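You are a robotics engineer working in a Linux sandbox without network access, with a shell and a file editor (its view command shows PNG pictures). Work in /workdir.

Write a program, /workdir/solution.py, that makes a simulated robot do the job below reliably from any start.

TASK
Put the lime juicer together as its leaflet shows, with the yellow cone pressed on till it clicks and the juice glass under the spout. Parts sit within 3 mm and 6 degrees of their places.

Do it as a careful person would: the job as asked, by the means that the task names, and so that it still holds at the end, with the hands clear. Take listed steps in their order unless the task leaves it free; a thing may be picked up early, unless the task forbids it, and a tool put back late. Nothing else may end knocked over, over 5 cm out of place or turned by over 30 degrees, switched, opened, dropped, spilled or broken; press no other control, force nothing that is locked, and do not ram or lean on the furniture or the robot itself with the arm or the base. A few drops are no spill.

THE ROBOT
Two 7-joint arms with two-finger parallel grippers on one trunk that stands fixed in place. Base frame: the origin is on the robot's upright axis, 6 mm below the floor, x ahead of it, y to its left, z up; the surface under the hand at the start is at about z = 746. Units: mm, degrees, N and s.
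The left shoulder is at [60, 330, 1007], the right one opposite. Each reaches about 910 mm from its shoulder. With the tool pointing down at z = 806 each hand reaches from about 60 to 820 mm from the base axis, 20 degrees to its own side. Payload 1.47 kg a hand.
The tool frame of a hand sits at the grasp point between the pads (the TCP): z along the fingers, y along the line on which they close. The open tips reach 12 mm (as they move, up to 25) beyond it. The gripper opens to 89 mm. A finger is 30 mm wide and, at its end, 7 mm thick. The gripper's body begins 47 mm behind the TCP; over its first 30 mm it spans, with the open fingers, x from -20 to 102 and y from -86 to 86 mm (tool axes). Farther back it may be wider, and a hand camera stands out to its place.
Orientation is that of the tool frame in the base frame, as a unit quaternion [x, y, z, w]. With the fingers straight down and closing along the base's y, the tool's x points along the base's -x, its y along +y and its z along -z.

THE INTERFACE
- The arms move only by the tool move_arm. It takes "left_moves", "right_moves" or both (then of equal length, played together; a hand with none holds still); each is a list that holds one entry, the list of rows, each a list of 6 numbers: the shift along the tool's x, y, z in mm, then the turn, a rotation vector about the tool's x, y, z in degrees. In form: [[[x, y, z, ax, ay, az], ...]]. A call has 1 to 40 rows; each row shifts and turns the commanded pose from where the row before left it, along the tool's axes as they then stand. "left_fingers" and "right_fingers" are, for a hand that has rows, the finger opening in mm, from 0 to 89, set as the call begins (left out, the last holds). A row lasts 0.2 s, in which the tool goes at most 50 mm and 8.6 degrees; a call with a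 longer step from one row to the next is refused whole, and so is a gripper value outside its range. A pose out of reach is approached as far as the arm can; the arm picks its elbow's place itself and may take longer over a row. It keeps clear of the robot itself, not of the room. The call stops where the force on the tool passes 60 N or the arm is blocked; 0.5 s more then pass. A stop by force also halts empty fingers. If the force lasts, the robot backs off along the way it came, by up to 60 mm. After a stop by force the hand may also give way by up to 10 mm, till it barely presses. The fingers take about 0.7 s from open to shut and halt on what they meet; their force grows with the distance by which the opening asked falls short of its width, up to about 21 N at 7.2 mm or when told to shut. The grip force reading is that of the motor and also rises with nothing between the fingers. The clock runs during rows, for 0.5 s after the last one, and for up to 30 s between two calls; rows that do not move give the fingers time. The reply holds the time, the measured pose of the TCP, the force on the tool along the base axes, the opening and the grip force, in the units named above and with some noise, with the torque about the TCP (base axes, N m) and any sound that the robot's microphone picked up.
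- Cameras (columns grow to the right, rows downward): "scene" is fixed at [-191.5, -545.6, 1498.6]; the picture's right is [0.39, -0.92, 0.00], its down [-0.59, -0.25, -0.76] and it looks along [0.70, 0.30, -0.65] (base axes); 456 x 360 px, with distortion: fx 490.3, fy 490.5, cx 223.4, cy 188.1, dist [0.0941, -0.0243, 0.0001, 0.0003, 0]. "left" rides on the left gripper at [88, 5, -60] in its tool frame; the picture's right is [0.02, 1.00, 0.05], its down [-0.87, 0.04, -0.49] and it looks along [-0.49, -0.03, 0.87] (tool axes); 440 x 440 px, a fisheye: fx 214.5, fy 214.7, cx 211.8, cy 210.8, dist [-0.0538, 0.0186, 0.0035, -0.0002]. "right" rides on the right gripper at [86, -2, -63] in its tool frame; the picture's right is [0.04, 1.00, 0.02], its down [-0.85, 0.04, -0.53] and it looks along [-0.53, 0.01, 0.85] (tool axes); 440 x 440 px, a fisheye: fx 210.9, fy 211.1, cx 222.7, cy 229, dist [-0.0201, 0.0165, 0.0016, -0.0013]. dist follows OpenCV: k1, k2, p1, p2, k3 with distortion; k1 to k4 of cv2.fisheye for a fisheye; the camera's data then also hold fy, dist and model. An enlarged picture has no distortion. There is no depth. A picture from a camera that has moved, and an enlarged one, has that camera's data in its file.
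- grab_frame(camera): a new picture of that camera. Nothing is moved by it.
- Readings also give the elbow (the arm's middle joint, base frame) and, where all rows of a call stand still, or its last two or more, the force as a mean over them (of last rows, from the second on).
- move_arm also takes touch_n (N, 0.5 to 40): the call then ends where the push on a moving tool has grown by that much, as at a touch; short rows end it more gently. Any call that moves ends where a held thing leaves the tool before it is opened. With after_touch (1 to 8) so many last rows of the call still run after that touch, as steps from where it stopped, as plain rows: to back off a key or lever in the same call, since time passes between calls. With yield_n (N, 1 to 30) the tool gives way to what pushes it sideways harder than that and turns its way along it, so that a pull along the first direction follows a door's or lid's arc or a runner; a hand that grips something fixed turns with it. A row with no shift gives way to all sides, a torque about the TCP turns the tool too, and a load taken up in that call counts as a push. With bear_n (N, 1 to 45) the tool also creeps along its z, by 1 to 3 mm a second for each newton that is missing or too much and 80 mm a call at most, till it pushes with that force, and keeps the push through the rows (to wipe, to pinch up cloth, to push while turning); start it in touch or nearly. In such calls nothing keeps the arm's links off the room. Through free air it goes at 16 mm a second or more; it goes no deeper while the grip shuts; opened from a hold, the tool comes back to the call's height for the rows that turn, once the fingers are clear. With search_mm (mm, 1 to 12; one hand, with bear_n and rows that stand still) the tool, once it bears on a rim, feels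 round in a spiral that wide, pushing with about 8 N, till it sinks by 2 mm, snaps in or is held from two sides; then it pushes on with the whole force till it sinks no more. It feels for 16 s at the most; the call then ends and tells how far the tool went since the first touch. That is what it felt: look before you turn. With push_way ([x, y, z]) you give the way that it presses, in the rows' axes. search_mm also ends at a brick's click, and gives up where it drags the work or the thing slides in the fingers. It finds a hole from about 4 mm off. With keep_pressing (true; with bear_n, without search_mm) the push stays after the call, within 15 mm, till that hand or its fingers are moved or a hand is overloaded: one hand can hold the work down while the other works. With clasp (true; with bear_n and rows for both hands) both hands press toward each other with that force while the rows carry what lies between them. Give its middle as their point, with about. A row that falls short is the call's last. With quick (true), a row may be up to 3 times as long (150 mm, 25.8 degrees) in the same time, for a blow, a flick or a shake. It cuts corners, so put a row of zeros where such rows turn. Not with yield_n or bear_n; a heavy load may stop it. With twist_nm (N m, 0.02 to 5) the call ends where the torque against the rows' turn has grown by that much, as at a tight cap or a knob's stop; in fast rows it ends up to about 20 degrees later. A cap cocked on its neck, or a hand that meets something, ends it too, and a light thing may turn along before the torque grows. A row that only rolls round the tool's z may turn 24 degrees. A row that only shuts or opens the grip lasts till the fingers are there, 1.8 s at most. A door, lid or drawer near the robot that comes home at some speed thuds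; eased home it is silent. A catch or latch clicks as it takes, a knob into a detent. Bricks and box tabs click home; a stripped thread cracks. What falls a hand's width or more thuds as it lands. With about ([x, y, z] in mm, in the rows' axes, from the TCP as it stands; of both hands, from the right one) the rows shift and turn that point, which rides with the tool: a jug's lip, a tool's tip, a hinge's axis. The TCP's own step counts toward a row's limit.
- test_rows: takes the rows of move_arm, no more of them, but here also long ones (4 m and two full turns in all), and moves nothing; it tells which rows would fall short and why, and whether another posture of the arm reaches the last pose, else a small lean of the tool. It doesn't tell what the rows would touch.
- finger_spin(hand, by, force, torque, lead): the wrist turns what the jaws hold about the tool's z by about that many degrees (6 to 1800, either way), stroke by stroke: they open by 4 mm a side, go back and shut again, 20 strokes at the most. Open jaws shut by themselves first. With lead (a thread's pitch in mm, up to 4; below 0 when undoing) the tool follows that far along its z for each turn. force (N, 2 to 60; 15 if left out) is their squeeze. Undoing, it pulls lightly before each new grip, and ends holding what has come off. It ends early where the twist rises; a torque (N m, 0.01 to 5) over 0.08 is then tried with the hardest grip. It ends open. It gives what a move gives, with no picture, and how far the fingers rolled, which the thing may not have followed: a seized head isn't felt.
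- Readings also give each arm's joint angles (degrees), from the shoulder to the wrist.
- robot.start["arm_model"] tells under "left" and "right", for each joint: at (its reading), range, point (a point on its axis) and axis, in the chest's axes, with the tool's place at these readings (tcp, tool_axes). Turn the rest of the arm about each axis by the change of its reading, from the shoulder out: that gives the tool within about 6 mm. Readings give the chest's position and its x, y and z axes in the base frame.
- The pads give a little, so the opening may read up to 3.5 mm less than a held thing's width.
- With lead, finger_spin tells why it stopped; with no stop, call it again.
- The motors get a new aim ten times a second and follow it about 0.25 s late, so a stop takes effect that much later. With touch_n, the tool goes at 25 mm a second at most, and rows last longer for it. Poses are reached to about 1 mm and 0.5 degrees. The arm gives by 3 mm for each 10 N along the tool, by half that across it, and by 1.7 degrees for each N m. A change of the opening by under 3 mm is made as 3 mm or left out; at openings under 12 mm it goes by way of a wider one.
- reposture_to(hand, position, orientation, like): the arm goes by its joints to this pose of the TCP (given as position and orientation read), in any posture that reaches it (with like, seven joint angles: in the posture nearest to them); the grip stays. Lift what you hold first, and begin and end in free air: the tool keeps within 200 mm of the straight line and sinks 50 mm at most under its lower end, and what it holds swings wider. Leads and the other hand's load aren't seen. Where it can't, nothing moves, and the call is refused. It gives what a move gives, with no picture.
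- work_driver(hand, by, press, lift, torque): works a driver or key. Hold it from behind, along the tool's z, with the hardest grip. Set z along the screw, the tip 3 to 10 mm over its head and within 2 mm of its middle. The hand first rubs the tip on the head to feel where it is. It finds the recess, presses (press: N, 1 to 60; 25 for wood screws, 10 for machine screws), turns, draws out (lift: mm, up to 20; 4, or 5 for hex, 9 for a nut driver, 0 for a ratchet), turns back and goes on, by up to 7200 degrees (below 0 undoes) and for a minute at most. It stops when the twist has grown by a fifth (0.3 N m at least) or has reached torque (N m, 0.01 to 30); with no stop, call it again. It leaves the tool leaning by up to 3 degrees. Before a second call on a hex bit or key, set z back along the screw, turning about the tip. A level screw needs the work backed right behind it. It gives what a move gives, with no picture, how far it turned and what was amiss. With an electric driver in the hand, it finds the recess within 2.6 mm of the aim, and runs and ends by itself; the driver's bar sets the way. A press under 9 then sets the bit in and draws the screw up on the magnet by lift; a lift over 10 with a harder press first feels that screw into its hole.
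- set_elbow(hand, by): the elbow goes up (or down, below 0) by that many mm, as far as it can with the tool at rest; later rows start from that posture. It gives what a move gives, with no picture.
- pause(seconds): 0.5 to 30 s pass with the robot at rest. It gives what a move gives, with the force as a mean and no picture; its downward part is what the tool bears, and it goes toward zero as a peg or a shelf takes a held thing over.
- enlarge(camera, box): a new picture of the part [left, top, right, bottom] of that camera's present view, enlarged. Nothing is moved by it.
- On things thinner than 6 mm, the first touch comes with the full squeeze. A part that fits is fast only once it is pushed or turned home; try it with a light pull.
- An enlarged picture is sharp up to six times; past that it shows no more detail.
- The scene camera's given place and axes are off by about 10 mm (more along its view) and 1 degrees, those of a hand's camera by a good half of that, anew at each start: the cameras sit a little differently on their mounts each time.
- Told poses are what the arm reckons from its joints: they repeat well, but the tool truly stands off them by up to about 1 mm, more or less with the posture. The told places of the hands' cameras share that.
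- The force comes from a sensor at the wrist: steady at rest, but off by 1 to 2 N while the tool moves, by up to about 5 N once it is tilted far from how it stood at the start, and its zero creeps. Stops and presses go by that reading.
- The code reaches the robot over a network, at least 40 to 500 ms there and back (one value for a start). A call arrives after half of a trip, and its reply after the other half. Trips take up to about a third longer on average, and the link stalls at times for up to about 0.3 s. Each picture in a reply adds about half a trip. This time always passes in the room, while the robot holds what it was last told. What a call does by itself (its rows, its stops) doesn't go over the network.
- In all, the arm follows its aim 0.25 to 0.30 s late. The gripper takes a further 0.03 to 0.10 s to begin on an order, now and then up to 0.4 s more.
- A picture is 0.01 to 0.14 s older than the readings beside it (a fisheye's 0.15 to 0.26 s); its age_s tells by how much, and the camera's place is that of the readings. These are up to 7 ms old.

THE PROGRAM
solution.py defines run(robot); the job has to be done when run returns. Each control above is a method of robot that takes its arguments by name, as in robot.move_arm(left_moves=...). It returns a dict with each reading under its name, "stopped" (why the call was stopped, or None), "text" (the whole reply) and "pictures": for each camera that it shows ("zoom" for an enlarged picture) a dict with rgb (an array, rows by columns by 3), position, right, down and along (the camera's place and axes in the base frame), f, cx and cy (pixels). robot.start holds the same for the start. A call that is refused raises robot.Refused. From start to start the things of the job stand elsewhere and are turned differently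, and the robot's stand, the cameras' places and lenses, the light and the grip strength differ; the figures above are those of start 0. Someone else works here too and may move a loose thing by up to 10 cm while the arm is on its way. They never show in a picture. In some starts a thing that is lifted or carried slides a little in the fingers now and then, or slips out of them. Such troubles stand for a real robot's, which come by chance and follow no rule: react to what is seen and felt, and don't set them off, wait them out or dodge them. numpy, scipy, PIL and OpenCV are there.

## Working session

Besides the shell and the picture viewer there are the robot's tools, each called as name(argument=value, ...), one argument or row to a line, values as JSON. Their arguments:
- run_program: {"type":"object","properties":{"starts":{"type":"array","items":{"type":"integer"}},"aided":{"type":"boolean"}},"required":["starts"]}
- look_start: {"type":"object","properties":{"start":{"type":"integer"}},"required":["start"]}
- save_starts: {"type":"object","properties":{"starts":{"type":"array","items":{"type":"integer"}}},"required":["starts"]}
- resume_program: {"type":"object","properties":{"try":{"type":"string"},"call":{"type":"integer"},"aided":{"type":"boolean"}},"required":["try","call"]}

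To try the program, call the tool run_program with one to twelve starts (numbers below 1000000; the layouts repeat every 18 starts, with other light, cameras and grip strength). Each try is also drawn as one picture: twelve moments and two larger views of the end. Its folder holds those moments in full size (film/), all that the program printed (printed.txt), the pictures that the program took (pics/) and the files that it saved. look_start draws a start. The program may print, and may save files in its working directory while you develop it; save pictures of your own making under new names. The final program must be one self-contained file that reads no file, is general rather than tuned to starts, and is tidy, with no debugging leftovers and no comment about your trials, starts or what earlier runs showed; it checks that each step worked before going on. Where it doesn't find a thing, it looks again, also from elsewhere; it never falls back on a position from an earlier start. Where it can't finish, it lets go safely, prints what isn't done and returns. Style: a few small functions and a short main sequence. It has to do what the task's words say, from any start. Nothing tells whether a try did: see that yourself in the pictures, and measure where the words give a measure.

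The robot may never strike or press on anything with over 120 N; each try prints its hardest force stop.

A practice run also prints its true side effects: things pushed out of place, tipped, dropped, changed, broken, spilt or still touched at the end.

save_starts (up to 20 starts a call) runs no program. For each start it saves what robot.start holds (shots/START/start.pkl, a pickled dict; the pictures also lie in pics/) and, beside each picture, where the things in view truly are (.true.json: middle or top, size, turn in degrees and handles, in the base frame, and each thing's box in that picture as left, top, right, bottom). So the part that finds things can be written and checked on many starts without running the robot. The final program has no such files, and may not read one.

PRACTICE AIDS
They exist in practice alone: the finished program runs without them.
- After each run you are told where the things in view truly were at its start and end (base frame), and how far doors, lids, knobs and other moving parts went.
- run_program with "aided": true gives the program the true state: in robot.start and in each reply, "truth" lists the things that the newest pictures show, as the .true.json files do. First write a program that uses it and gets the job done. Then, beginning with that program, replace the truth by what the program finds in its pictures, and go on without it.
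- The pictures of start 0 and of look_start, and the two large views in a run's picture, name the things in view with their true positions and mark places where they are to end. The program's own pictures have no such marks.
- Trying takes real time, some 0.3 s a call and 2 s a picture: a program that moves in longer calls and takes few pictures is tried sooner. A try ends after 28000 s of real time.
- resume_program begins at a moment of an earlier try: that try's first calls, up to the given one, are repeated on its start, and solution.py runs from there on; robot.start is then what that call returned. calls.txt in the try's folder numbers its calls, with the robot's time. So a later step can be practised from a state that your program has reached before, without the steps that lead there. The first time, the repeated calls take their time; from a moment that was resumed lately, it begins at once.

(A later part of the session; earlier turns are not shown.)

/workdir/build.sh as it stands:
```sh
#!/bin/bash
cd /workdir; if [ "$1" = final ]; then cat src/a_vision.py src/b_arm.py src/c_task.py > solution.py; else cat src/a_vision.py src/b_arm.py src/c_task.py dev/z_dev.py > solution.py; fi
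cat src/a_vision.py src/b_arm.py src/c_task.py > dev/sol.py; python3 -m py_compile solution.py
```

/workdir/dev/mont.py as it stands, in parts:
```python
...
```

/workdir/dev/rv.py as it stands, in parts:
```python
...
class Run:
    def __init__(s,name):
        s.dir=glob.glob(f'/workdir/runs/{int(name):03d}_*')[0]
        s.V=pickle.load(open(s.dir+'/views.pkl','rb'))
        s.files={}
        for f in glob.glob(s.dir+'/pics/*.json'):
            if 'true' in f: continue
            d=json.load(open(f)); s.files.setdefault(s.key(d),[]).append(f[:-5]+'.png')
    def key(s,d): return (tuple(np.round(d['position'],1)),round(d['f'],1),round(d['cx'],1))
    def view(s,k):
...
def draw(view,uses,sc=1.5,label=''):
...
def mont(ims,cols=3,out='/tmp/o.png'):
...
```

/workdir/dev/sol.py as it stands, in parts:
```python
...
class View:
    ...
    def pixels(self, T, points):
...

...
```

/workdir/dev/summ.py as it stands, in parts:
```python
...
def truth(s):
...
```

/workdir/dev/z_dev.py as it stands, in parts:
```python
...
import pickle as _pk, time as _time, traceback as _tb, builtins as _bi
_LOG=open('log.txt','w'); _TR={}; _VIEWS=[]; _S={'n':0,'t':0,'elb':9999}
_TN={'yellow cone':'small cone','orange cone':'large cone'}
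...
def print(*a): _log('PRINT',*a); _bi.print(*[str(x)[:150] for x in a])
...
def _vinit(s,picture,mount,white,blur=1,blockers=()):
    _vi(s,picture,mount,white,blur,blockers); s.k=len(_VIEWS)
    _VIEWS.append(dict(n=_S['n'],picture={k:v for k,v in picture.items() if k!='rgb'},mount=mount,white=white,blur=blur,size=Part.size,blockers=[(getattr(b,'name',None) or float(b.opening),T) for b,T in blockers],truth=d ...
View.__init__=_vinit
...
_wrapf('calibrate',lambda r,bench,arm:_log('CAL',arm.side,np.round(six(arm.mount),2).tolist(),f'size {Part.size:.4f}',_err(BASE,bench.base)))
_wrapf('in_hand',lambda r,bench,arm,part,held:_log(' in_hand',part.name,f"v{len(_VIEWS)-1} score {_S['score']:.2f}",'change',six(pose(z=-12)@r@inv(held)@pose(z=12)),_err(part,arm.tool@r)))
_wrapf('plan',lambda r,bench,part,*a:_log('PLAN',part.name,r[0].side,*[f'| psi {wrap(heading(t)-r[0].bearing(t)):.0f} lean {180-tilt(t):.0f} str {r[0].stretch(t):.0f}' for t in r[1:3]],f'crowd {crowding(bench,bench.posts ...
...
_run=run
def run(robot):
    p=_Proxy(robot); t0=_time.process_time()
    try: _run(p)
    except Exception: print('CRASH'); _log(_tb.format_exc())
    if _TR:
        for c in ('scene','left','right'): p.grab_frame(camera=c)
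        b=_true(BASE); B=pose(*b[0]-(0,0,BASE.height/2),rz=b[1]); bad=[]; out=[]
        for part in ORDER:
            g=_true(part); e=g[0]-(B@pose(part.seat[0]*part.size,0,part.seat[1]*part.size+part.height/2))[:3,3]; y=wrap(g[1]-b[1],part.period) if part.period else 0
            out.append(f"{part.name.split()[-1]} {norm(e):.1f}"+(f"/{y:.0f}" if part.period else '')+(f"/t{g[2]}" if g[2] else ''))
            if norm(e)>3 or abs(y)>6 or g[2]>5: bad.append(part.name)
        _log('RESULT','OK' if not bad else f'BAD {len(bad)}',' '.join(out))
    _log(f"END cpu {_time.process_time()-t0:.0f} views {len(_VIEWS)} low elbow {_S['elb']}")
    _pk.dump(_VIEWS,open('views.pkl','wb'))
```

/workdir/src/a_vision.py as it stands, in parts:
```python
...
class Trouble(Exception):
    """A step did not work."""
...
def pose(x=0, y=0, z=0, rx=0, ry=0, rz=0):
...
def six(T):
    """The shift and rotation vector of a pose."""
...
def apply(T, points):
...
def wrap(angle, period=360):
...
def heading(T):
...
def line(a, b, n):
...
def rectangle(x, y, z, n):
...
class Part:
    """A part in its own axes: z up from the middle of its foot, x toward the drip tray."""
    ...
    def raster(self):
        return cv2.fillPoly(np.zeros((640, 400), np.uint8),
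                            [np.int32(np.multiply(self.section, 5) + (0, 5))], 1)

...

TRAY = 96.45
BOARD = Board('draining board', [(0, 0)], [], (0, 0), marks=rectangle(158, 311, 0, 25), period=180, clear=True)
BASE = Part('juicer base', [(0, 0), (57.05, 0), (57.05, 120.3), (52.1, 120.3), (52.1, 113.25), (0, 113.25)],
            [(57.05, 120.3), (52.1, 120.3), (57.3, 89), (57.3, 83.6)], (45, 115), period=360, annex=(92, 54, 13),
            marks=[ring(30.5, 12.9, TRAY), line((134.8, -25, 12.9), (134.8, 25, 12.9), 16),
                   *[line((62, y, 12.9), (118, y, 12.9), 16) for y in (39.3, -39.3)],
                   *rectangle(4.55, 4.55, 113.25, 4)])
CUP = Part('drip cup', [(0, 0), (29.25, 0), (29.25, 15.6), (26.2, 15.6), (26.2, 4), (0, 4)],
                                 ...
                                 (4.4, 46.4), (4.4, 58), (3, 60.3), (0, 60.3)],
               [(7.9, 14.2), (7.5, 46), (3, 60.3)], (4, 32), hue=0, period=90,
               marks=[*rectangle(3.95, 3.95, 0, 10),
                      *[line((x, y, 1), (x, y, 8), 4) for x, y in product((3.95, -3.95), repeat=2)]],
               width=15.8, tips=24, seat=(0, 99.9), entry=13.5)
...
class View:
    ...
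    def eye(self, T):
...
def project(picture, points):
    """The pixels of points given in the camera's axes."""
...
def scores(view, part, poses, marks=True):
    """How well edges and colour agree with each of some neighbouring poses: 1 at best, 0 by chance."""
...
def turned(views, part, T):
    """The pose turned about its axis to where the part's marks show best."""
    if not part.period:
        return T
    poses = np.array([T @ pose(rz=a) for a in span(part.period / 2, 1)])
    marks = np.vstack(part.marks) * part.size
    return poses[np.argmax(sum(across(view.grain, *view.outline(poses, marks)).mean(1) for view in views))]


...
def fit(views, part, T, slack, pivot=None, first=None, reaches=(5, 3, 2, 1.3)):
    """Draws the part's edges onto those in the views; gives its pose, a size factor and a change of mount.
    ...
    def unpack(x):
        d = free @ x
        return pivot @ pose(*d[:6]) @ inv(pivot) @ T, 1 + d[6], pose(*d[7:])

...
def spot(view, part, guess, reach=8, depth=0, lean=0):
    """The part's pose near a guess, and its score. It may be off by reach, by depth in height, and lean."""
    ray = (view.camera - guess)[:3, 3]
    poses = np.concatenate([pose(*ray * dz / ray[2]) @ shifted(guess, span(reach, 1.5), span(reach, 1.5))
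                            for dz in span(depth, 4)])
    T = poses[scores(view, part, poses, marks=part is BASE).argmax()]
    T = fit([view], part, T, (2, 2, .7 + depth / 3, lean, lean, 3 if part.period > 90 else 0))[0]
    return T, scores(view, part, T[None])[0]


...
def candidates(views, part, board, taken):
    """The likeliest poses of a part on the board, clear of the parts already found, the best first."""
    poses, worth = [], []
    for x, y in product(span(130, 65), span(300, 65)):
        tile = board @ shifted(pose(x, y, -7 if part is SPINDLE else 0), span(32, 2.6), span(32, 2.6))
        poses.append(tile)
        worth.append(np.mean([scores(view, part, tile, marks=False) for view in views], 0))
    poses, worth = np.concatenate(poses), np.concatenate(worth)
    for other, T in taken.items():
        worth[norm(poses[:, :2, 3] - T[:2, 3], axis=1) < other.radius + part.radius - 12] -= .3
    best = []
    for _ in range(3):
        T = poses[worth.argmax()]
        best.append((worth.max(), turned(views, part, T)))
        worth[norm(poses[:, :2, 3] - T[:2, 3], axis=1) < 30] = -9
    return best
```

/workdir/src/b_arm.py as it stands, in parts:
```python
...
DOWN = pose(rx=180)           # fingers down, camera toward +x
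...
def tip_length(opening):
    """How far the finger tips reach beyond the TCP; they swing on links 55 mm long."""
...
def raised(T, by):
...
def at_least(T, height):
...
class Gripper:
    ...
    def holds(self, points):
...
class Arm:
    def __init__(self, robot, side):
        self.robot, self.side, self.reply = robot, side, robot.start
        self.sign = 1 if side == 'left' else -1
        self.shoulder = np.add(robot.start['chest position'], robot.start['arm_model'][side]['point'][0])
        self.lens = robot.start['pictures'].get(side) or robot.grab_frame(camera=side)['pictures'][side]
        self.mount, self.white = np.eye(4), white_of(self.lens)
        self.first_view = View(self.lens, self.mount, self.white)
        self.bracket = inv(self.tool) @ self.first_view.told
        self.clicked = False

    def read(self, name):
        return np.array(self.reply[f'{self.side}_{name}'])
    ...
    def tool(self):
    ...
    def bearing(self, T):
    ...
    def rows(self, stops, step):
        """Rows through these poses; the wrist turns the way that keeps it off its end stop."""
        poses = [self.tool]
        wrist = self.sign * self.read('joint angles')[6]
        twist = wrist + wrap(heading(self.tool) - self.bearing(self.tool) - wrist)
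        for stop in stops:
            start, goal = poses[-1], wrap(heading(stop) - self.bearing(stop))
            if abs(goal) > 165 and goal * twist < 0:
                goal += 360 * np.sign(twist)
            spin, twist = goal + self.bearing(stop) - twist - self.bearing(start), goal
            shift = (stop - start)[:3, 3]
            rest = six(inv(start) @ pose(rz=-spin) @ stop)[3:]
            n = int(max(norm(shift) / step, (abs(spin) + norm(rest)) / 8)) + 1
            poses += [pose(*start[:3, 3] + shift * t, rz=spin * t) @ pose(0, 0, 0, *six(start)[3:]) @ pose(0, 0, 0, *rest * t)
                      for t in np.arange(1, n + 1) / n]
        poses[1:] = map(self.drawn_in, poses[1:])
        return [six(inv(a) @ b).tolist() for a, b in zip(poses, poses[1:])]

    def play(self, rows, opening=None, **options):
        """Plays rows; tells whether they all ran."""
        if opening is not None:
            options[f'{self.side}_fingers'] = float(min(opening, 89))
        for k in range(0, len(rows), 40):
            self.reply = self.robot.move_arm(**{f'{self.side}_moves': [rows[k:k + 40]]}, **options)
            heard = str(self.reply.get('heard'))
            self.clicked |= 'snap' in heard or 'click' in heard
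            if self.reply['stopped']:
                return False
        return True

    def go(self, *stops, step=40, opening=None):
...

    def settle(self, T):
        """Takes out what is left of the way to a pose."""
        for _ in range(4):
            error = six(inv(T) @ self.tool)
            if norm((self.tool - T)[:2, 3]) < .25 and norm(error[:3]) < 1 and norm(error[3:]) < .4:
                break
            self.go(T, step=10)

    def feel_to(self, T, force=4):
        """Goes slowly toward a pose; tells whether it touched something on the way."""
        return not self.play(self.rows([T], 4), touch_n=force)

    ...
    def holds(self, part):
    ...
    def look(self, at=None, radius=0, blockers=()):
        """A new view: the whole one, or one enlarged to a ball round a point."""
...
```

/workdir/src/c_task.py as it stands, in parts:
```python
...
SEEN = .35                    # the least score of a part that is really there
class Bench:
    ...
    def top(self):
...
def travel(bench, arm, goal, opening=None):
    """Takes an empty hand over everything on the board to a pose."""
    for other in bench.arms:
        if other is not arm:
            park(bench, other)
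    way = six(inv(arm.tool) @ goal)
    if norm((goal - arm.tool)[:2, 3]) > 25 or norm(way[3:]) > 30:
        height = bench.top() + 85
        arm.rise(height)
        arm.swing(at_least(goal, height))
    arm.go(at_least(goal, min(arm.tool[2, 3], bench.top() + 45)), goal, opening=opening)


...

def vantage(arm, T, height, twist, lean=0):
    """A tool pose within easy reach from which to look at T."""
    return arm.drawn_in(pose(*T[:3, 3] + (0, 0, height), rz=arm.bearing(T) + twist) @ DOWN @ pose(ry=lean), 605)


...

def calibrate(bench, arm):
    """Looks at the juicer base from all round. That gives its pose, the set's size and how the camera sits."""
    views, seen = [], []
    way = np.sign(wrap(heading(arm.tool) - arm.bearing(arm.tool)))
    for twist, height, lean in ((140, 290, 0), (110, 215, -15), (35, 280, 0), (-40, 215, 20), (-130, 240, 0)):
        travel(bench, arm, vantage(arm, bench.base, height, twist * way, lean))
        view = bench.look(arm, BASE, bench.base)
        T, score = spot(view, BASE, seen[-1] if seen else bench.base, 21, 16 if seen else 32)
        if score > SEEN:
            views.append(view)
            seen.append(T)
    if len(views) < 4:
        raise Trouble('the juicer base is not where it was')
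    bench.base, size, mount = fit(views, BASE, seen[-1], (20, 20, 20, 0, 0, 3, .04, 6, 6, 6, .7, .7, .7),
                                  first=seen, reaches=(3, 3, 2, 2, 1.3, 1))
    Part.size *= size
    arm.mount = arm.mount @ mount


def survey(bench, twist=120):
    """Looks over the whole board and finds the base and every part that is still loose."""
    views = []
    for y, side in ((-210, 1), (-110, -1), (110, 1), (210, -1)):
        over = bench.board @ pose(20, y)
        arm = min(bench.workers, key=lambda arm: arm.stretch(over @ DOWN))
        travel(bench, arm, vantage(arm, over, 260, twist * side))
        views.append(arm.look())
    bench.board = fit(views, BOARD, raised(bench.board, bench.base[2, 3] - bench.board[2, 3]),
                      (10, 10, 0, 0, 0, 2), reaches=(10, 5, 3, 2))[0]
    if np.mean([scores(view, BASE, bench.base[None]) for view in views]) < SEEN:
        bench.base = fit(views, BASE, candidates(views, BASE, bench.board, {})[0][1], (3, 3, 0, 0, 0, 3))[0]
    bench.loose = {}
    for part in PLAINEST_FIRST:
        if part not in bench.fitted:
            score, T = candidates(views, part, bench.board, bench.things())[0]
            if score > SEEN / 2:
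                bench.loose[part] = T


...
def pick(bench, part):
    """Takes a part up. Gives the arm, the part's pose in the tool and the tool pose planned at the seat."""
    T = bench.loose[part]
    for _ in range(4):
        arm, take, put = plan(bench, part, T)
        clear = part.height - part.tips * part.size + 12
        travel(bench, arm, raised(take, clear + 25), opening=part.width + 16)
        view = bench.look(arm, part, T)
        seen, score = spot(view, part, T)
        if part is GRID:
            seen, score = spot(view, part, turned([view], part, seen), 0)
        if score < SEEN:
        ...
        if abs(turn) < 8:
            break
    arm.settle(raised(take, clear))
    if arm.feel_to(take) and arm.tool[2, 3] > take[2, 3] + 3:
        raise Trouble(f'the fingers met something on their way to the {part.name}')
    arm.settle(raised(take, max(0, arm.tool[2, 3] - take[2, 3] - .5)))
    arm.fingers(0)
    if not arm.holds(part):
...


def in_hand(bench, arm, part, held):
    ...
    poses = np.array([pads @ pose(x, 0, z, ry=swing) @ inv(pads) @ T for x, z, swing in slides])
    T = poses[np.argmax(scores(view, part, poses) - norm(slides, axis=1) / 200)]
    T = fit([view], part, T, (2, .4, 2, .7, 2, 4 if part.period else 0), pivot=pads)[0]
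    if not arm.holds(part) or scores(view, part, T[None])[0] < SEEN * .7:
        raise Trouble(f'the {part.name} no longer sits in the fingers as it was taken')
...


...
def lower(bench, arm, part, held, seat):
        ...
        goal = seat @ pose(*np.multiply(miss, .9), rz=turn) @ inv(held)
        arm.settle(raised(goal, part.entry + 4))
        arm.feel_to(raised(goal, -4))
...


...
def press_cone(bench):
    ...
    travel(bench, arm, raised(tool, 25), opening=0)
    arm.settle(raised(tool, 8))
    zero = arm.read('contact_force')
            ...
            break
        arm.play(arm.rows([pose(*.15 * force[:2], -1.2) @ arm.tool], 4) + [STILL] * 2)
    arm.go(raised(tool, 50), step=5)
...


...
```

```bash
cd /workdir && python3 - <<'EOF'
p='src/b_arm.py'; s=open(p).read()
s=s.replace('''        self.clicked = False

''','''        self.aim = self.tool  # the commanded pose, from which rows count
        self.clicked = False

''',1)
s=s.replace("poses = [self.tool]","poses = [self.aim]")
s=s.replace('''            if self.reply['stopped']:
                return False
        return True
''','''            for row in rows[k:k + 40]:
                self.aim = self.aim @ pose(*row)
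            give = 2.5 + .4 * norm(self.read('contact_force'))
            if self.reply['stopped'] or norm(six(inv(self.aim) @ self.tool)) > give:
                self.aim = self.tool
            if self.reply['stopped']:
                return False
        return True
''')
s=s.replace('''        if self.reply['stopped']:
            raise Trouble(self.reply['stopped'])
''','''        self.aim = T if norm(six(inv(T) @ self.tool)) < 2.5 else self.tool
        if self.reply['stopped']:
            raise Trouble(self.reply['stopped'])
''')
a=s.index('    def settle'); b=s.index('    def feel_to')
s=s[:a]+s[b:]
open(p,'w').write(s)
p='src/c_task.py'; s=open(p).read()
s=s.replace('''    arm.go(at_least(goal, min(arm.tool[2, 3], bench.top() + 45)), goal, opening=opening)
''','''    if opening is not None or not np.allclose(arm.aim, goal):
        arm.go(at_least(goal, min(arm.tool[2, 3], bench.top() + 45)), goal, opening=opening)
''')
s=s.replace("    arm.settle(raised(take, clear))\n","    arm.go(raised(take, clear))\n")
s=s.replace("    arm.settle(raised(take, max(0, arm.tool[2, 3] - take[2, 3] - .5)))\n","")
s=s.replace("arm.settle(raised(goal, part.entry + 4))","arm.go(raised(goal, part.entry + 4), step=10)")
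s=s.replace("arm.settle(raised(tool, 8))","arm.go(raised(tool, 8), step=10)")
s=s.replace("pose(*.15 * force[:2], -1.2) @ arm.tool","pose(*.15 * force[:2], -1.2) @ arm.aim")
s=s.replace('''    T = poses[np.argmax(scores(view, part, poses) - norm(slides, axis=1) / 200)]
    T = fit([view], part, T, (2, .4, 2, .7, 2, 4 if part.period else 0), pivot=pads)[0]
    if not arm.holds(part) or scores(view, part, T[None])[0] < SEEN * .7:''','''    slid = poses[np.argmax(scores(view, part, poses) - norm(slides, axis=1) / 200)]
    spin = 8 if part.period else 0
    firm = fit([view], part, T, (.3, .4, .05, .2, .2, spin, .02), pivot=pads)[0]
    slid = fit([view], part, slid, (2, .4, 2, .7, 2, spin), pivot=pads)[0]
    T = slid if scores(view, part, slid[None]) > scores(view, part, firm[None]) + .04 else firm
    if not arm.holds(part) or scores(view, part, T[None])[0] < SEEN * .7:''')
open(p,'w').write(s)
p='src/a_vision.py'; s=open(p).read()
s=s.replace("best.append((worth.max(), turned(views, part, T)))","best.append((worth.max(), turned(views, part, T) if part.period > 90 else T))")
s=s.replace('''    if not part.period:
        return T
    poses = np.array([T @ pose(rz=a)''','''    poses = np.array([T @ pose(rz=a)''')
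open(p,'w').write(s)
p='dev/z_dev.py'; s=open(p).read()
s=s.replace("dict(n=_S['n'],picture=","dict(n=_S['n'],png=cv2.imencode('.png',picture['rgb'])[1],tool=None,picture=")
s=s.replace('''f"v{len(_VIEWS)-1} score {_S['score']:.2f}"''','''f"v{len(_VIEWS)-1} slid/firm/used {[round(float(u[2]),2) for u in _VIEWS[-1]['uses'][-3:]]}"''')
s=s.replace('''    try: _run(p)''','''    if _LEAF:
        for sd,y in (('left',190),('right',-190)):
            a=Arm(p,sd); c=project(a.lens,apply(inv(a.first_view.told),np.array([[875.,y,887]]))[0])
            p.enlarge(camera=sd,box=[int(v) for v in np.clip([c-75,c+75],0,439).flat])
    try: _run(p)''').replace("_LOG=open","_LEAF=True; _LOG=open")
open(p,'w').write(s)
EOF
./build.sh
```

```text
(no output)
```

run_program(
  starts=[4,1],
  aided=true,
)

```text
start 4: the program ran to its end; ended at 355 s after 141 calls; force stops 0; side effects: none; picture: runs/012_start4/film.png
truly, at the start (base frame, mm): juicer base middle [510.0, -17.0, 818.0], turned -71.0 degrees; drip cup middle [387.0, -134.0, 765.0], turned -66.0 degrees; drip grid middle [634.0, -261.0, 764.0], turned 118.0 degrees; juice glass middle [531.0, -242.0, 792.0], turned -137.0 degrees; drive spindle middle [425.0, 102.0, 781.0], turned 89.0 degrees; juice bowl middle [576.0, 140.0, 777.0], turned -59.0 degrees; pulp sieve middle [609.0, -166.0, 772.0], turned -50.0 degrees; large cone middle [418.0, -210.0, 782.0], turned -150.0 degrees; dust cover middle [429.0, 218.0, 793.0], turned -16.0 degrees; small cone middle [618.0, 256.0, 777.0], turned 32.0 degrees; water beaker middle [492.0, -371.0, 776.0], turned -104.0 degrees; pudding sample middle [394.0, -423.0, 767.0], turned -131.0 degrees; cream pot middle [575.0, -360.0, 765.0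], turned -47.0 degrees; draining board middle [517.0, -3.0, 752.0], turned -88.0 degrees; tasting spoon middle [638.0, -424.0, 753.0], turned -116.0 degrees
truly, at the end (base frame, mm): juicer base middle [510.0, -17.0, 818.0], turned -71.0 degrees; drip cup middle [457.0, -35.0, 771.0], turned -89.0 degrees; drip grid middle [457.0, -35.0, 774.0], turned 110.0 degrees; juice glass middle [531.0, -242.0, 792.0], turned -137.0 degrees; drive spindle middle [548.0, -4.0, 887.0], turned 107.0 degrees; juice bowl middle [576.0, 140.0, 777.0], turned -59.0 degrees; pulp sieve middle [609.0, -166.0, 772.0], turned -50.0 degrees; large cone middle [418.0, -210.0, 782.0], turned -150.0 degrees; dust cover middle [429.0, 218.0, 793.0], turned -16.0 degrees; small cone middle [618.0, 256.0, 777.0], turned 32.0 degrees; pudding sample middle [394.0, -423.0, 767.0], turned -131.0 degrees; draining board middle [518.0, -3.0, 752.0], turned -88.0 degrees; water beaker middle [492.0, -371.0, 776.0], turned -104.0 degrees; juicer leaflet middle [843.0, 307.0, 887.0], turned -99.0 degrees; napkin middle [575.0, 483.0, 767.0], its own corners [[577.0, 552.0, 748.0], [484.0, 456.0, 751.0], [562.0, 356.0, 748.0], [661.0, 564.0, 750.0]], 29% lying open; cream pot middle [575.0, -360.0, 765.0], turned -47.0 degrees
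drive spindle: the drive spindle sits off its place
drive spindle: the drive spindle is not where it was
drive spindle: the drive spindle is not where it was
drive spindle: the drive spindle is not where it was

start 1: the program ran to its end; ended at 245 s after 140 calls; force stops 0; side effects: none; picture: runs/012_start1/film.png
truly, at the start (base frame, mm): juicer base middle [588.0, 15.0, 817.0], turned -98.0 degrees; drip cup middle [471.0, -147.0, 766.0], turned -88.0 degrees; drip grid middle [709.0, -248.0, 765.0], turned -90.0 degrees; juice glass middle [584.0, -264.0, 792.0], turned 139.0 degrees; drive spindle middle [489.0, 86.0, 781.0], turned 95.0 degrees; juice bowl middle [641.0, 151.0, 778.0], turned -38.0 degrees; pulp sieve middle [681.0, -139.0, 773.0], turned -20.0 degrees; large cone middle [663.0, 262.0, 783.0], turned 143.0 degrees; dust cover middle [492.0, 197.0, 793.0], turned 149.0 degrees; small cone middle [496.0, -223.0, 777.0], turned 68.0 degrees; pudding sample middle [510.0, -388.0, 768.0], turned -92.0 degrees; water beaker middle [583.0, -411.0, 777.0], turned -98.0 degrees; draining board middle [585.0, -13.0, 753.0], turned -85.0 degrees
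truly, at the end (base frame, mm): juicer base middle [588.0, 15.0, 817.0], turned -98.0 degrees; drip cup middle [532.0, 23.0, 772.0], turned -61.0 degrees; drip grid middle [531.0, 24.0, 775.0], turned 81.0 degrees; juice glass middle [584.0, -264.0, 792.0], turned 139.0 degrees; drive spindle middle [626.0, 10.0, 886.0], turned 79.0 degrees; juice bowl middle [641.0, 151.0, 778.0], turned -38.0 degrees; pulp sieve middle [681.0, -139.0, 773.0], turned -20.0 degrees; large cone middle [663.0, 262.0, 783.0], turned 143.0 degrees; dust cover middle [492.0, 197.0, 793.0], turned 149.0 degrees; small cone middle [496.0, -223.0, 777.0], turned 68.0 degrees; draining board middle [585.0, -13.0, 753.0], turned -85.0 degrees; pudding sample middle [510.0, -388.0, 768.0], turned -92.0 degrees; water beaker middle [583.0, -411.0, 777.0], turned -98.0 degrees; napkin middle [606.0, 497.0, 768.0], its own corners [[604.0, 566.0, 749.0], [517.0, 465.0, 752.0], [600.0, 369.0, 749.0], [687.0, 583.0, 751.0]], 29% lying open; juicer leaflet middle [919.0, 358.0, 885.0], turned -90.0 degrees; cream pot middle [681.0, -423.0, 766.0], turned -66.0 degrees
drive spindle: the drive spindle sits off its place
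```

```bash
cd /workdir && for s in 4 1; do grep -v '   mv' runs/012_start$s/log.txt | grep -v 'cand\|spot juicer' | cut -c1-200 | head -24; done; ls runs/012_start4/pics | head -12
```

```text
[13 20s] CAL left [4.02, -1.62, -4.65, -0.09, -0.01, 0.04] size 1.0027 [547.1  -3.3 756.7] h-160.7 t0.0 ERR [ 0.3  1.  -1. ] yaw 0.3 truetilt 0
[24 39s] CAL right [2.3, 0.78, 7.01, 0.07, -0.48, 0.71] size 1.0015 [547.2  -3.7 758.2] h-161.5 t0.0 ERR [0.3 0.7 0.4] yaw -0.5 truetilt 0
[33 65s] PLAN drip cup left | psi -63 lean 0 str 491 | psi -99 lean 0 str 463 crowd 0.0
[36 87s]  spot drip cup v18 score 0.92 [ 386.3 -133.9  756.8] h1.9 t0.0 ERR [-0.7  0.1 -0.4] yaw 0.0 truetilt 0
[44 99s]  in_hand drip cup v20 slid/firm/used [0.88, 0.88, 0.88] change [-0.1  0.3 -0.  -0.  -0.1  0. ] [455.3 -34.3 793. ] h-21.3 t0.1 ERR [-0.7 -0.3 -1.2] yaw 0.0 truetilt 0
[46 103s]  lowered drip cup [ 0.7 -0.4  2.4]
[49 106s]  spot drip cup v21 score 0.93 [456.1 -35.8 762. ] h-21.3 t0.1 ERR [-0.9  0.2 -1.1] yaw 0.0 truetilt 0
[49 106s] SEATED drip cup [-0.5  0.4 -1.2]
[49 106s] PLAN drip grid right | psi -112 lean 7 str 493 | psi -158 lean 7 str 389 crowd 0.3
[54 116s]  spot drip grid v22 score 0.92 [ 634.4 -260.3  758.2] h33.9 t0.0 ERR [0.4 0.7 1.3] yaw 5.9 truetilt 0
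[54 116s]  spot drip grid v22 score 0.94 [ 634.5 -260.2  758.3] h27.7 t0.0 ERR [0.5 0.8 1.3] yaw -0.3 truetilt 0
[62 129s]  in_hand drip grid v24 slid/firm/used [0.81, 0.78, 0.78] change [ 0.3 -0.   0.  -0.   0.   0.2] [454.6 -36.  800.6] h18.4 t0.2 ERR [0.6 0.  0.6] yaw -0.6 truetilt 0
[64 133s]  lowered drip grid [0.5 0.4 4.1]
[67 136s]  spot drip grid v25 score 0.89 [457.4 -34.3 767.6] h19.8 t0.6 ERR [0.4 0.7 0.7] yaw -0.2 truetilt 0
[67 136s] SEATED drip grid [-1.6 -0.4 -0.1]
[67 136s] PLAN drive spindle left | psi 34 lean 0 str 357 | psi 53 lean 0 str 536 crowd 0.0
[72 147s]  spot drive spindle v26 score 0.64 [424.8 102.3 750.3] h1.9 t0.0 ERR [-0.2  0.3 -0.5] yaw 2.9 truetilt 0
[80 161s]  in_hand drive spindle v28 slid/firm/used [0.79, 0.76, 0.76] change [ 0.1 -0.3  0.   0.1 -0.   1.7] [547.   -4.2 893.6] h16.9 t0.1 ERR [ 0.   0.8 -0.2] yaw 1.9 truetilt 0
[82 165s]  lowered drive spindle [ 0.  -0.  -0.2]
[85 168s]  spot drive spindle v29 score 0.79 [545.4  -4.  852.9] h18.5 t0.3 ERR [-2.7  0.1 -3.9] yaw 1.5 truetilt 0
[85 168s] PRINT drive spindle: the drive spindle sits off its place
[96 194s] PLAN drive spindle right | psi -83 lean 7 str 518 | psi -75 lean 7 str 541 crowd 0.0
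[100 217s]  spot drive spindle v34 score 0.03 [585.2 -70.1 750.2] h2.1 t0.0 ERR [  37.2  -66.1 -106.6] yaw -14.9 truetilt 0
[100 217s] PRINT drive spindle: the drive spindle is not where it was
[13 19s] CAL right [0.99, 3.13, 1.62, 0.46, 0.24, 0.05] size 0.9816 [625.7   9.8 760.7] h172.8 t0.0 ERR [-0.1  0.1  2.8] yaw 0.8 truetilt 0
[24 37s] CAL left [5.97, 3.88, -9.41, 0.03, 0.1, 0.2] size 0.9783 [625.5  10.9 763.1] h171.7 t0.0 ERR [-0.2  1.2  4.9] yaw -0.3 truetilt 0
[34 63s] PLAN drip cup right | psi 100 lean 0 str 376 | psi 115 lean 0 str 516 crowd 0.0
[38 88s]  spot drip cup v18 score 0.95 [ 470.6 -146.7  759.8] h4.4 t0.0 ERR [-0.4  0.3  1.4] yaw 0.0 truetilt 0
[46 100s]  in_hand drip cup v20 slid/firm/used [0.84, 0.83, 0.83] change [ 0.4  0.   0.   0.1  0.  -0. ] [531.6  25.3 797.7] h31.8 t0.0 ERR [-0.4  0.3  1.3] yaw 0.0 truetilt 0
[48 103s]  lowered drip cup [ 0.5  0.7 -1.2]
[51 106s]  spot drip cup v21 score 0.92 [532.1  23.4 765.1] h31.8 t0.1 ERR [0.1 0.5 0.7] yaw 0.0 truetilt 0
[51 106s] SEATED drip cup [-0.6 -0.9 -1.5]
[51 106s] PLAN drip grid right | psi 125 lean 0 str 577 | psi 115 lean 0 str 514 crowd 0.0
[55 112s]  spot drip grid v22 score 0.74 [ 708.8 -247.9  760.6] h-29.3 t0.0 ERR [-0.2  0.1  2.4] yaw -29.3 truetilt 0
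[55 112s]  spot drip grid v22 score 0.95 [ 708.9 -248.   760.4] h0.8 t0.0 ERR [-0.1  0.   2.2] yaw 0.8 truetilt 0
[55 112s] PLAN drip grid right | psi -26 lean 0 str 579 | psi 115 lean 0 str 514 crowd 0.0
[59 120s]  spot drip grid v23 score 0.96 [ 708.5 -248.5  759.8] h0.8 t0.0 ERR [-0.5 -0.5  1.6] yaw 0.8 truetilt 0
[59 120s]  spot drip grid v23 score 0.96 [ 708.4 -248.5  759.7] h0.8 t0.0 ERR [-0.6 -0.5  1.6] yaw 0.8 truetilt 0
[67 134s]  in_hand drip grid v25 slid/firm/used [0.82, 0.81, 0.81] change [-0.1  0.4 -0.  -0.  -0.1 -0.1] [531.6  22.9 804.2] h171.7 t0.3 ERR [ 0.5 -0.1  1.1] yaw 0.7 truetilt 0
[69 137s]  lowered drip grid [0.1 0.3 1.6]
[72 140s]  spot drip grid v26 score 0.83 [530.8  24.  769.6] h171.1 t0.7 ERR [-0.1 -0.1  1.5] yaw 0.1 truetilt 0
[72 140s] SEATED drip grid [ 0.6 -1.1 -0.5]
[72 140s] PLAN drive spindle left | psi -37 lean 7 str 393 | psi -49 lean 7 str 570 crowd 0.0
[77 150s]  spot drive spindle v27 score 0.72 [489.   87.6 755.9] h4.4 t0.0 ERR [0.  1.6 4.4] yaw -0.6 truetilt 0
[85 162s]  in_hand drive spindle v29 slid/firm/used [0.75, 0.69, 0.75] change [-3.3  0.   3.4 -0.3  0.7 -1.6] [624.8  11.  890.1] h-7.2 t0.9 ERR [-0.2  4.4  0.6] yaw 0.8 truetilt 0
[89 167s]  in_hand drive spindle v30 slid/firm/used [0.72, 0.7, 0.7] change [-0.   0.1 -0.  -0.1  0.  -1.5] [625.9  11.9 884.1] h-6.9 t0.1 ERR [-0.   3.9  0.6] yaw 2.1 truetilt 1
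[93 171s]  in_hand drive spindle v31 slid/firm/used [0.7, 0.67, 0.67] change [-0.  -0.1 -0.  -0.   0.  -3. ] [626.3  11.2 884. ] h-5.5 t0.3 ERR [0.5 4.2 0.5] yaw 5.5 truetilt 1
[97 175s]  in_hand drive spindle v32 slid/firm/used [0.68, 0.66, 0.66] change [-0.  -0.2 -0.  -0.1 -0.  -0.2] [624.9  11.6 884.2] h-8.4 t0.5 ERR [-0.   3.8  0.7] yaw 5.6 truetilt 1
000_left.json
000_left.png
000_right.json
000_right.png
000_scene.json
000_scene.png
001_zoom.json
001_zoom.png
002_zoom.json
002_zoom.png
006_zoom.json
006_zoom.png
```

```bash
cd /workdir && cat > /tmp/a.py <<'EOF'
import sys; sys.path.insert(0,'/workdir/dev')
from rv import *
R=Run('12'); R=Run.__new__(Run); 
import glob
def load(d):
    r=Run.__new__(Run); r.dir=d; r.V=pickle.load(open(d+'/views.pkl','rb')); return r
R=load('/workdir/runs/012_start4')
ims=[]
for k in (26,28,29):
    v=R.view(k); u=R.V[k]['uses'][-1]
    T=u[1]
    if k==29: T=pose(547.6,-3.9,857.2,rz=17)
    im=draw(v,[(u[0],T)],3); c=v.pixels(T,np.array([[0,0,32.]]))[0]*3
    x,y=int(c[0]),int(c[1]); ims.append(im[max(0,y-380):y+400,x-200:x+200])
mont(ims)
EOF
python3 /tmp/a.py; sed -i "s|s.dir=glob.glob(f'/workdir/runs/{int(name):03d}_\*')\[0\]|r,_,st=str(name).partition('_'); s.dir=glob.glob(f'/workdir/runs/{int(r):03d}_start{st or \"*\"}')[0]|" dev/rv.py; python3 dev/mont.py /tmp/l.png 4 1 runs/012_start4/pics/001_zoom.png runs/012_start4/pics/002_zoom.png runs/012_start1/pics/001_zoom.png runs/012_start1/pics/002_zoom.png
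```

```text
(no output)
```

View /tmp/o.png

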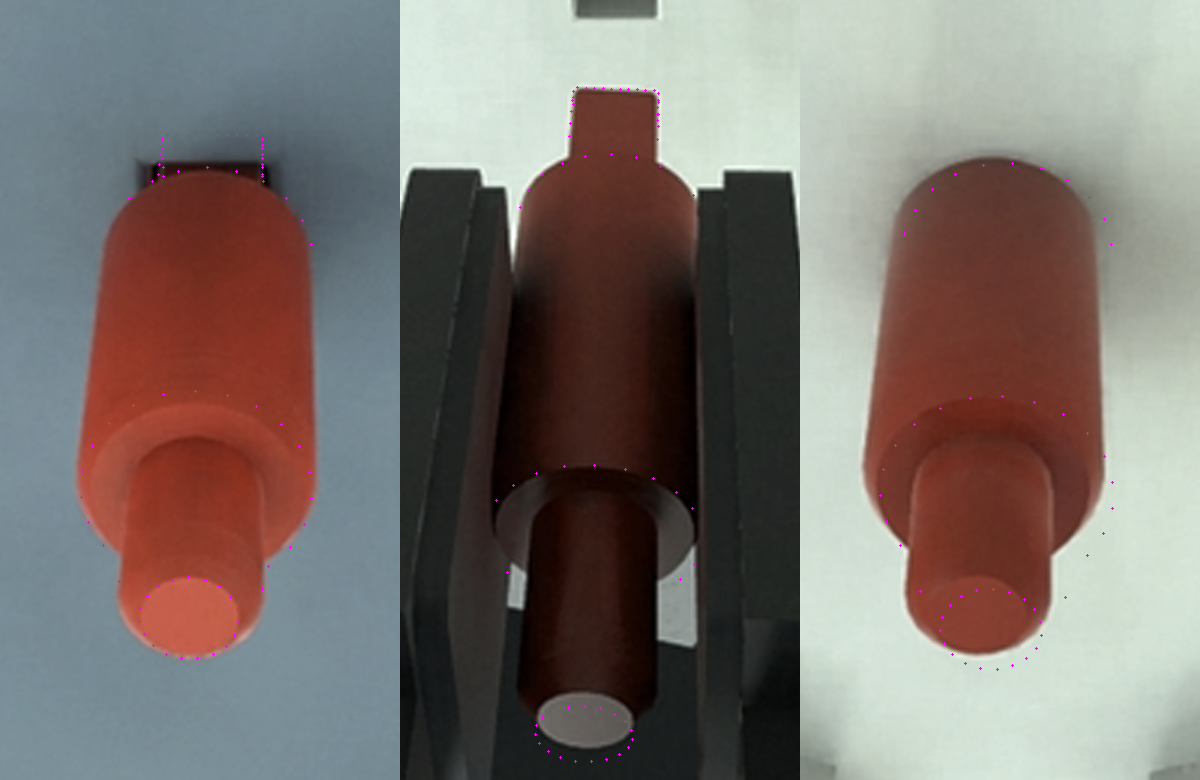

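View /tmp/l.png

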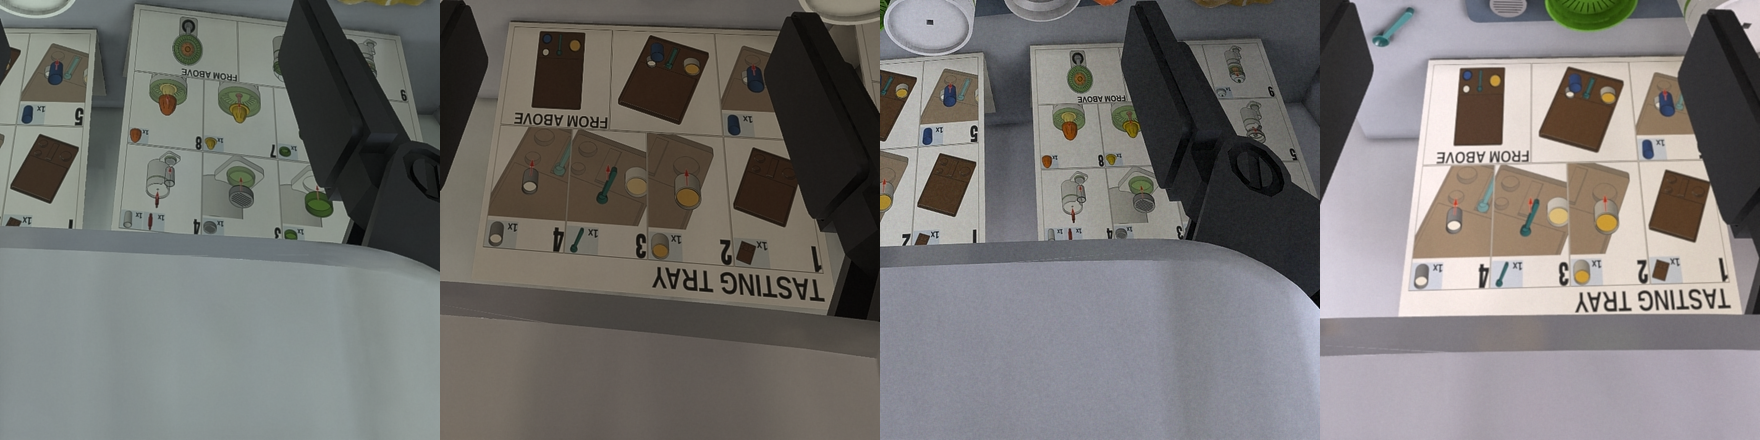

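```bash
cd /workdir && python3 - <<'EOF'
import sys; sys.path.insert(0,'dev')
from summ import truth
import numpy as np
np.set_printoptions(precision=2,suppress=True,linewidth=200)
names=['draining board','juicer base','drip cup','drip grid','juice glass','drive spindle','juice bowl','pulp sieve','large cone','small cone','dust cover']
T=[truth(s) for s in range(58)]
def tot(t): return sum(sum(t[n]['size']) for n in ['draining board','juicer base','juice bowl'])
sc=np.array([tot(t)/tot(T[4]) for t in T]); print(sc.round(3).tolist())
for n in names:
    a=np.array([np.array(t[n]['size'])/s for t,s in zip(T,sc) if n in t]); 
    z=np.array([(t[n]['centre'][2]-t['juicer base']['centre'][2])/s for t,s in zip(T,sc) if n in t])
    print(n,a.mean(0),a.std(0),'foot',round(z.mean()-a.mean(0)[2]/2+60.25,2))
EOF
```

```text
Traceback (most recent call last):
  File "<stdin>", line 8, in <module>
  File "<stdin>", line 7, in tot
  File "<stdin>", line 7, in <genexpr>
KeyError: 'draining board'
```

```bash
cd /workdir && python3 - <<'EOF'
import sys; sys.path.insert(0,'dev')
from summ import truth
import numpy as np
np.set_printoptions(precision=2,suppress=True,linewidth=200)
names=['draining board','juicer base','drip cup','drip grid','juice glass','drive spindle','juice bowl','pulp sieve','large cone','small cone','dust cover']
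T=[truth(s) for s in range(58)]
def tot(t): 
    ns=[n for n in names if n in t and n in T[4]]
    return sum(sum(t[n]['size']) for n in ns)/sum(sum(T[4][n]['size']) for n in ns)
sc=np.array([tot(t) for t in T]); print(sc.round(3).tolist())
for n in names:
    a=np.array([np.array(t[n]['size'])/s for t,s in zip(T,sc) if n in t]); 
    z=np.array([(t[n]['centre'][2]-t['juicer base']['centre'][2])/s for t,s in zip(T,sc) if n in t])
    print(n,a.mean(0),a.std(0),'foot',round(z.mean()-a.mean(0)[2]/2+60.25,2))
EOF
```

```text
[1.0, 0.983, 0.972, 0.987, 1.0, 1.012, 0.956, 1.01, 0.972, 1.008, 0.973, 1.002, 0.956, 0.989, 1.007, 0.946, 0.972, 0.95, 1.0, 0.983, 0.972, 0.986, 1.0, 1.012, 0.956, 1.01, 0.972, 1.008, 0.973, 1.002, 0.956, 0.989, 1.007, 0.946, 0.972, 0.95, 1.0, 0.983, 0.972, 0.986, 1.0, 1.012, 0.956, 1.01, 0.972, 1.008, 0.973, 1.002, 0.956, 0.989, 1.007, 0.946, 0.972, 0.95, 1.0, 0.983, 0.972, 0.986]
draining board [621.86 315.83   9.96] [0.5  0.32 0.28] foot -9.84
juicer base [114.62 192.5  120.32] [0.36 0.28 0.25] foot 0.09
drip cup [58.73 58.73 15.83] [0.23 0.23 0.27] foot 0.02
drip grid [50.59 50.59 13.8 ] [0.25 0.25 0.29] foot 0.11
juice glass [51.37 51.37 69.01] [0.28 0.28 0.23] foot 0.14
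drive spindle [15.83 15.83 60.29] [0.27 0.27 0.34] foot -6.92
juice bowl [122.35 153.96  39.49] [0.24 0.27 0.34] foot 0.17
pulp sieve [122.35 122.35  29.67] [0.24 0.24 0.24] foot 0.1
large cone [57.29 57.29 49.4 ] [0.31 0.31 0.26] foot 0.18
small cone [57.29 57.29 38.54] [0.31 0.31 0.34] foot -0.06
dust cover [131.29 131.29  71.04] [0.36 0.36 0.23] foot 0.14
```

```bash
cd /workdir && python3 - <<'EOF'
p='src/a_vision.py'; s=open(p).read()
s=s.replace('''        return cv2.fillPoly(np.zeros((640, 400), np.uint8),
                            [np.int32(np.multiply(self.section, 5) + (0, 5))], 1)''','''        outline = np.int32(np.multiply(self.section, 5) + (0, 5))
        return cv2.erode(cv2.fillPoly(np.zeros((640, 400), np.uint8), [outline], 1), np.ones((3, 5), np.uint8))''')
s=s.replace("[(7.9, 14.2), (7.5, 46), (3, 60.3)]","[(7.9, 14.3), (6.95, 46.4), (3, 60.3)]")
s=s.replace("marks=[*rectangle(3.95, 3.95, 0, 10),","marks=[*rectangle(3.95, 3.95, 1, 10),").replace("line((x, y, 1), (x, y, 8), 4)","line((x, y, 2), (x, y, 8), 4)")
s=s.replace('''        return pivot @ pose(*d[:6]) @ inv(pivot) @ T, 1 + d[6], pose(*d[7:])''','''        grown = pose(*d[6] * (inv(pivot) @ T)[:3, 3])
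        return pivot @ pose(*d[:6]) @ grown @ inv(pivot) @ T, 1 + d[6], pose(*d[7:])''')
s=s.replace("lean, lean, 3 if part.period > 90 else 0))[0]","lean, lean, 3 if part.period > 90 else 0, .01))[0]")
open(p,'w').write(s)
p='src/c_task.py'; s=open(p).read()
a=s.index('def calibrate('); b=s.index('def survey')
s=s[:a]+'''def calibrate(bench, arm):
    """Looks at the juicer base from all round and feels its deck: that gives its pose, its size and the camera's mount."""
    views, seen = [], []
    way = np.sign(wrap(heading(arm.tool) - arm.bearing(arm.tool)))
    for twist, height, aside in ((140, 300, 0), (100, 220, 50), (20, 290, -70), (-40, 220, 60), (-130, 250, -60)):
        travel(bench, arm, vantage(arm, bench.base, height, twist * way, aside))
        view = bench.look(arm, BASE, bench.base)
        T, score = spot(view, BASE, seen[-1] if seen else bench.base, 21, 16 if seen else 32)
        if score > SEEN:
            views.append(view)
            seen.append(T)
    if len(views) < 4:
        raise Trouble('the juicer base is not where it was')
    deck = pose(*np.mean(seen, 0)[:3, 3], rz=heading(seen[-1])) @ pose(z=DECK * Part.size)
    touch = min((fingertips(deck, arm.bearing(deck), lean) for lean in (0, 10, 20)), key=arm.strain)
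    travel(bench, arm, raised(touch, 25), opening=0)
    if not arm.feel_to(raised(touch, -25)):
        raise Trouble('the fingers did not feel the juicer base')
    deck = raised(deck, arm.tool[2, 3] - touch[2, 3])
    arm.go(raised(touch, 40))
    bench.base, size, mount = fit(views, BASE, deck @ pose(z=-DECK * Part.size), (20, 20, 0, 0, 0, 3, .04, 6, 6, 6, .7, .7, .7),
                                  pivot=deck, first=seen, reaches=(3, 3, 2, 2, 1.3, 1))
    Part.size *= size
    arm.mount = arm.mount @ mount


'''+s[b:]
s=s.replace('''def vantage(arm, T, height, twist, lean=0):''','''def fingertips(T, facing, lean):
    """The tool pose in which the shut fingers rest on a point."""
    return pose(*T[:3, 3], rz=facing) @ pose(z=9 * abs(np.sin(np.radians(lean)))) @ DOWN @ pose(ry=lean) @ pose(z=-tip_length(0))


def vantage(arm, T, height, twist, aside=0):''').replace("@ DOWN @ pose(ry=lean), 605)","@ DOWN @ pose(y=aside), 605)")
s=s.replace("vantage(arm, over, 260, twist * side))","vantage(arm, over, 260, twist * side), opening=89)")
open(p,'w').write(s)
p='src/a_vision.py'; s=open(p).read()
s=s.replace("TRAY = 96.45\n","TRAY = 96.45                  # from the juicer's axis to the middle of its drip tray\nDECK = 113.25                 # the height of the base's top face\n").replace("(52.1, 113.25), (0, 113.25)","(52.1, DECK), (0, DECK)").replace("4.55, 113.25, 4)","4.55, DECK, 4)")
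open(p,'w').write(s)
p='src/b_arm.py'; s=open(p).read()
s=s.replace("self.rows([T], 4), touch_n=force","self.rows([T], 2.5), touch_n=force")
open(p,'w').write(s)
EOF
sed -i 's/_LEAF=True/_LEAF=False/' dev/z_dev.py; ./build.sh
cat > /tmp/a.py <<'EOF'
import sys; sys.path.insert(0,'/workdir/dev')
from rv import *
from summ import truth
ims=[]
for s in list(range(0,58,2))[:24]:
    t=truth(s).get('juicer leaflet')
    d=pickle.load(open(f'/workdir/shots/{s}/start.pkl','rb')); p=d['pictures']['scene']
    if t is None:
        for k in range(s%18,58,18): t=t or truth(k).get('juicer leaflet')
    if t is None: print('none',s); continue
    T=pose(*t['centre'],rz=t['yaw']+90)@pose(ry=20)
    u,v=np.meshgrid(np.linspace(280,-280,400),np.linspace(170,-170,240))
    P=apply(T,np.stack([0*u,u,v],-1).reshape(-1,3))
    C=np.eye(4); C[:3]=np.transpose([p[k] for k in ('right','down','along','position')])
    px=project(p,apply(inv(C),P)).reshape(240,400,2)
    im=cv2.remap(p['rgb'],np.float32(px),None,cv2.INTER_CUBIC); im=np.uint8(np.clip(im*(220/np.percentile(im,80)),0,255)); cv2.putText(im,str(s),(3,20),0,.7,(255,0,0),2); ims.append(im)
mont(ims[:16],4)
EOF
python3 /tmp/a.py
```

```text
none 0
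none 2
none 4
none 6
none 8
none 10
none 12
none 14
none 16
none 18
none 20
none 22
none 24
none 26
none 28
none 30
none 32
none 34
none 36
none 38
none 40
none 42
none 44
none 46Traceback (most recent call last):
  File "/tmp/a.py", line 17, in <module>
    mont(ims[:16],4)
    ~~~~^^^^^^^^^^^^
  File "/workdir/dev/rv.py", line 32, in mont
    h=max(i.shape[0] for i in ims); w=max(i.shape[1] for i in ims); cols=min(cols,len(ims))
ValueError: max() iterable argument is empty
```

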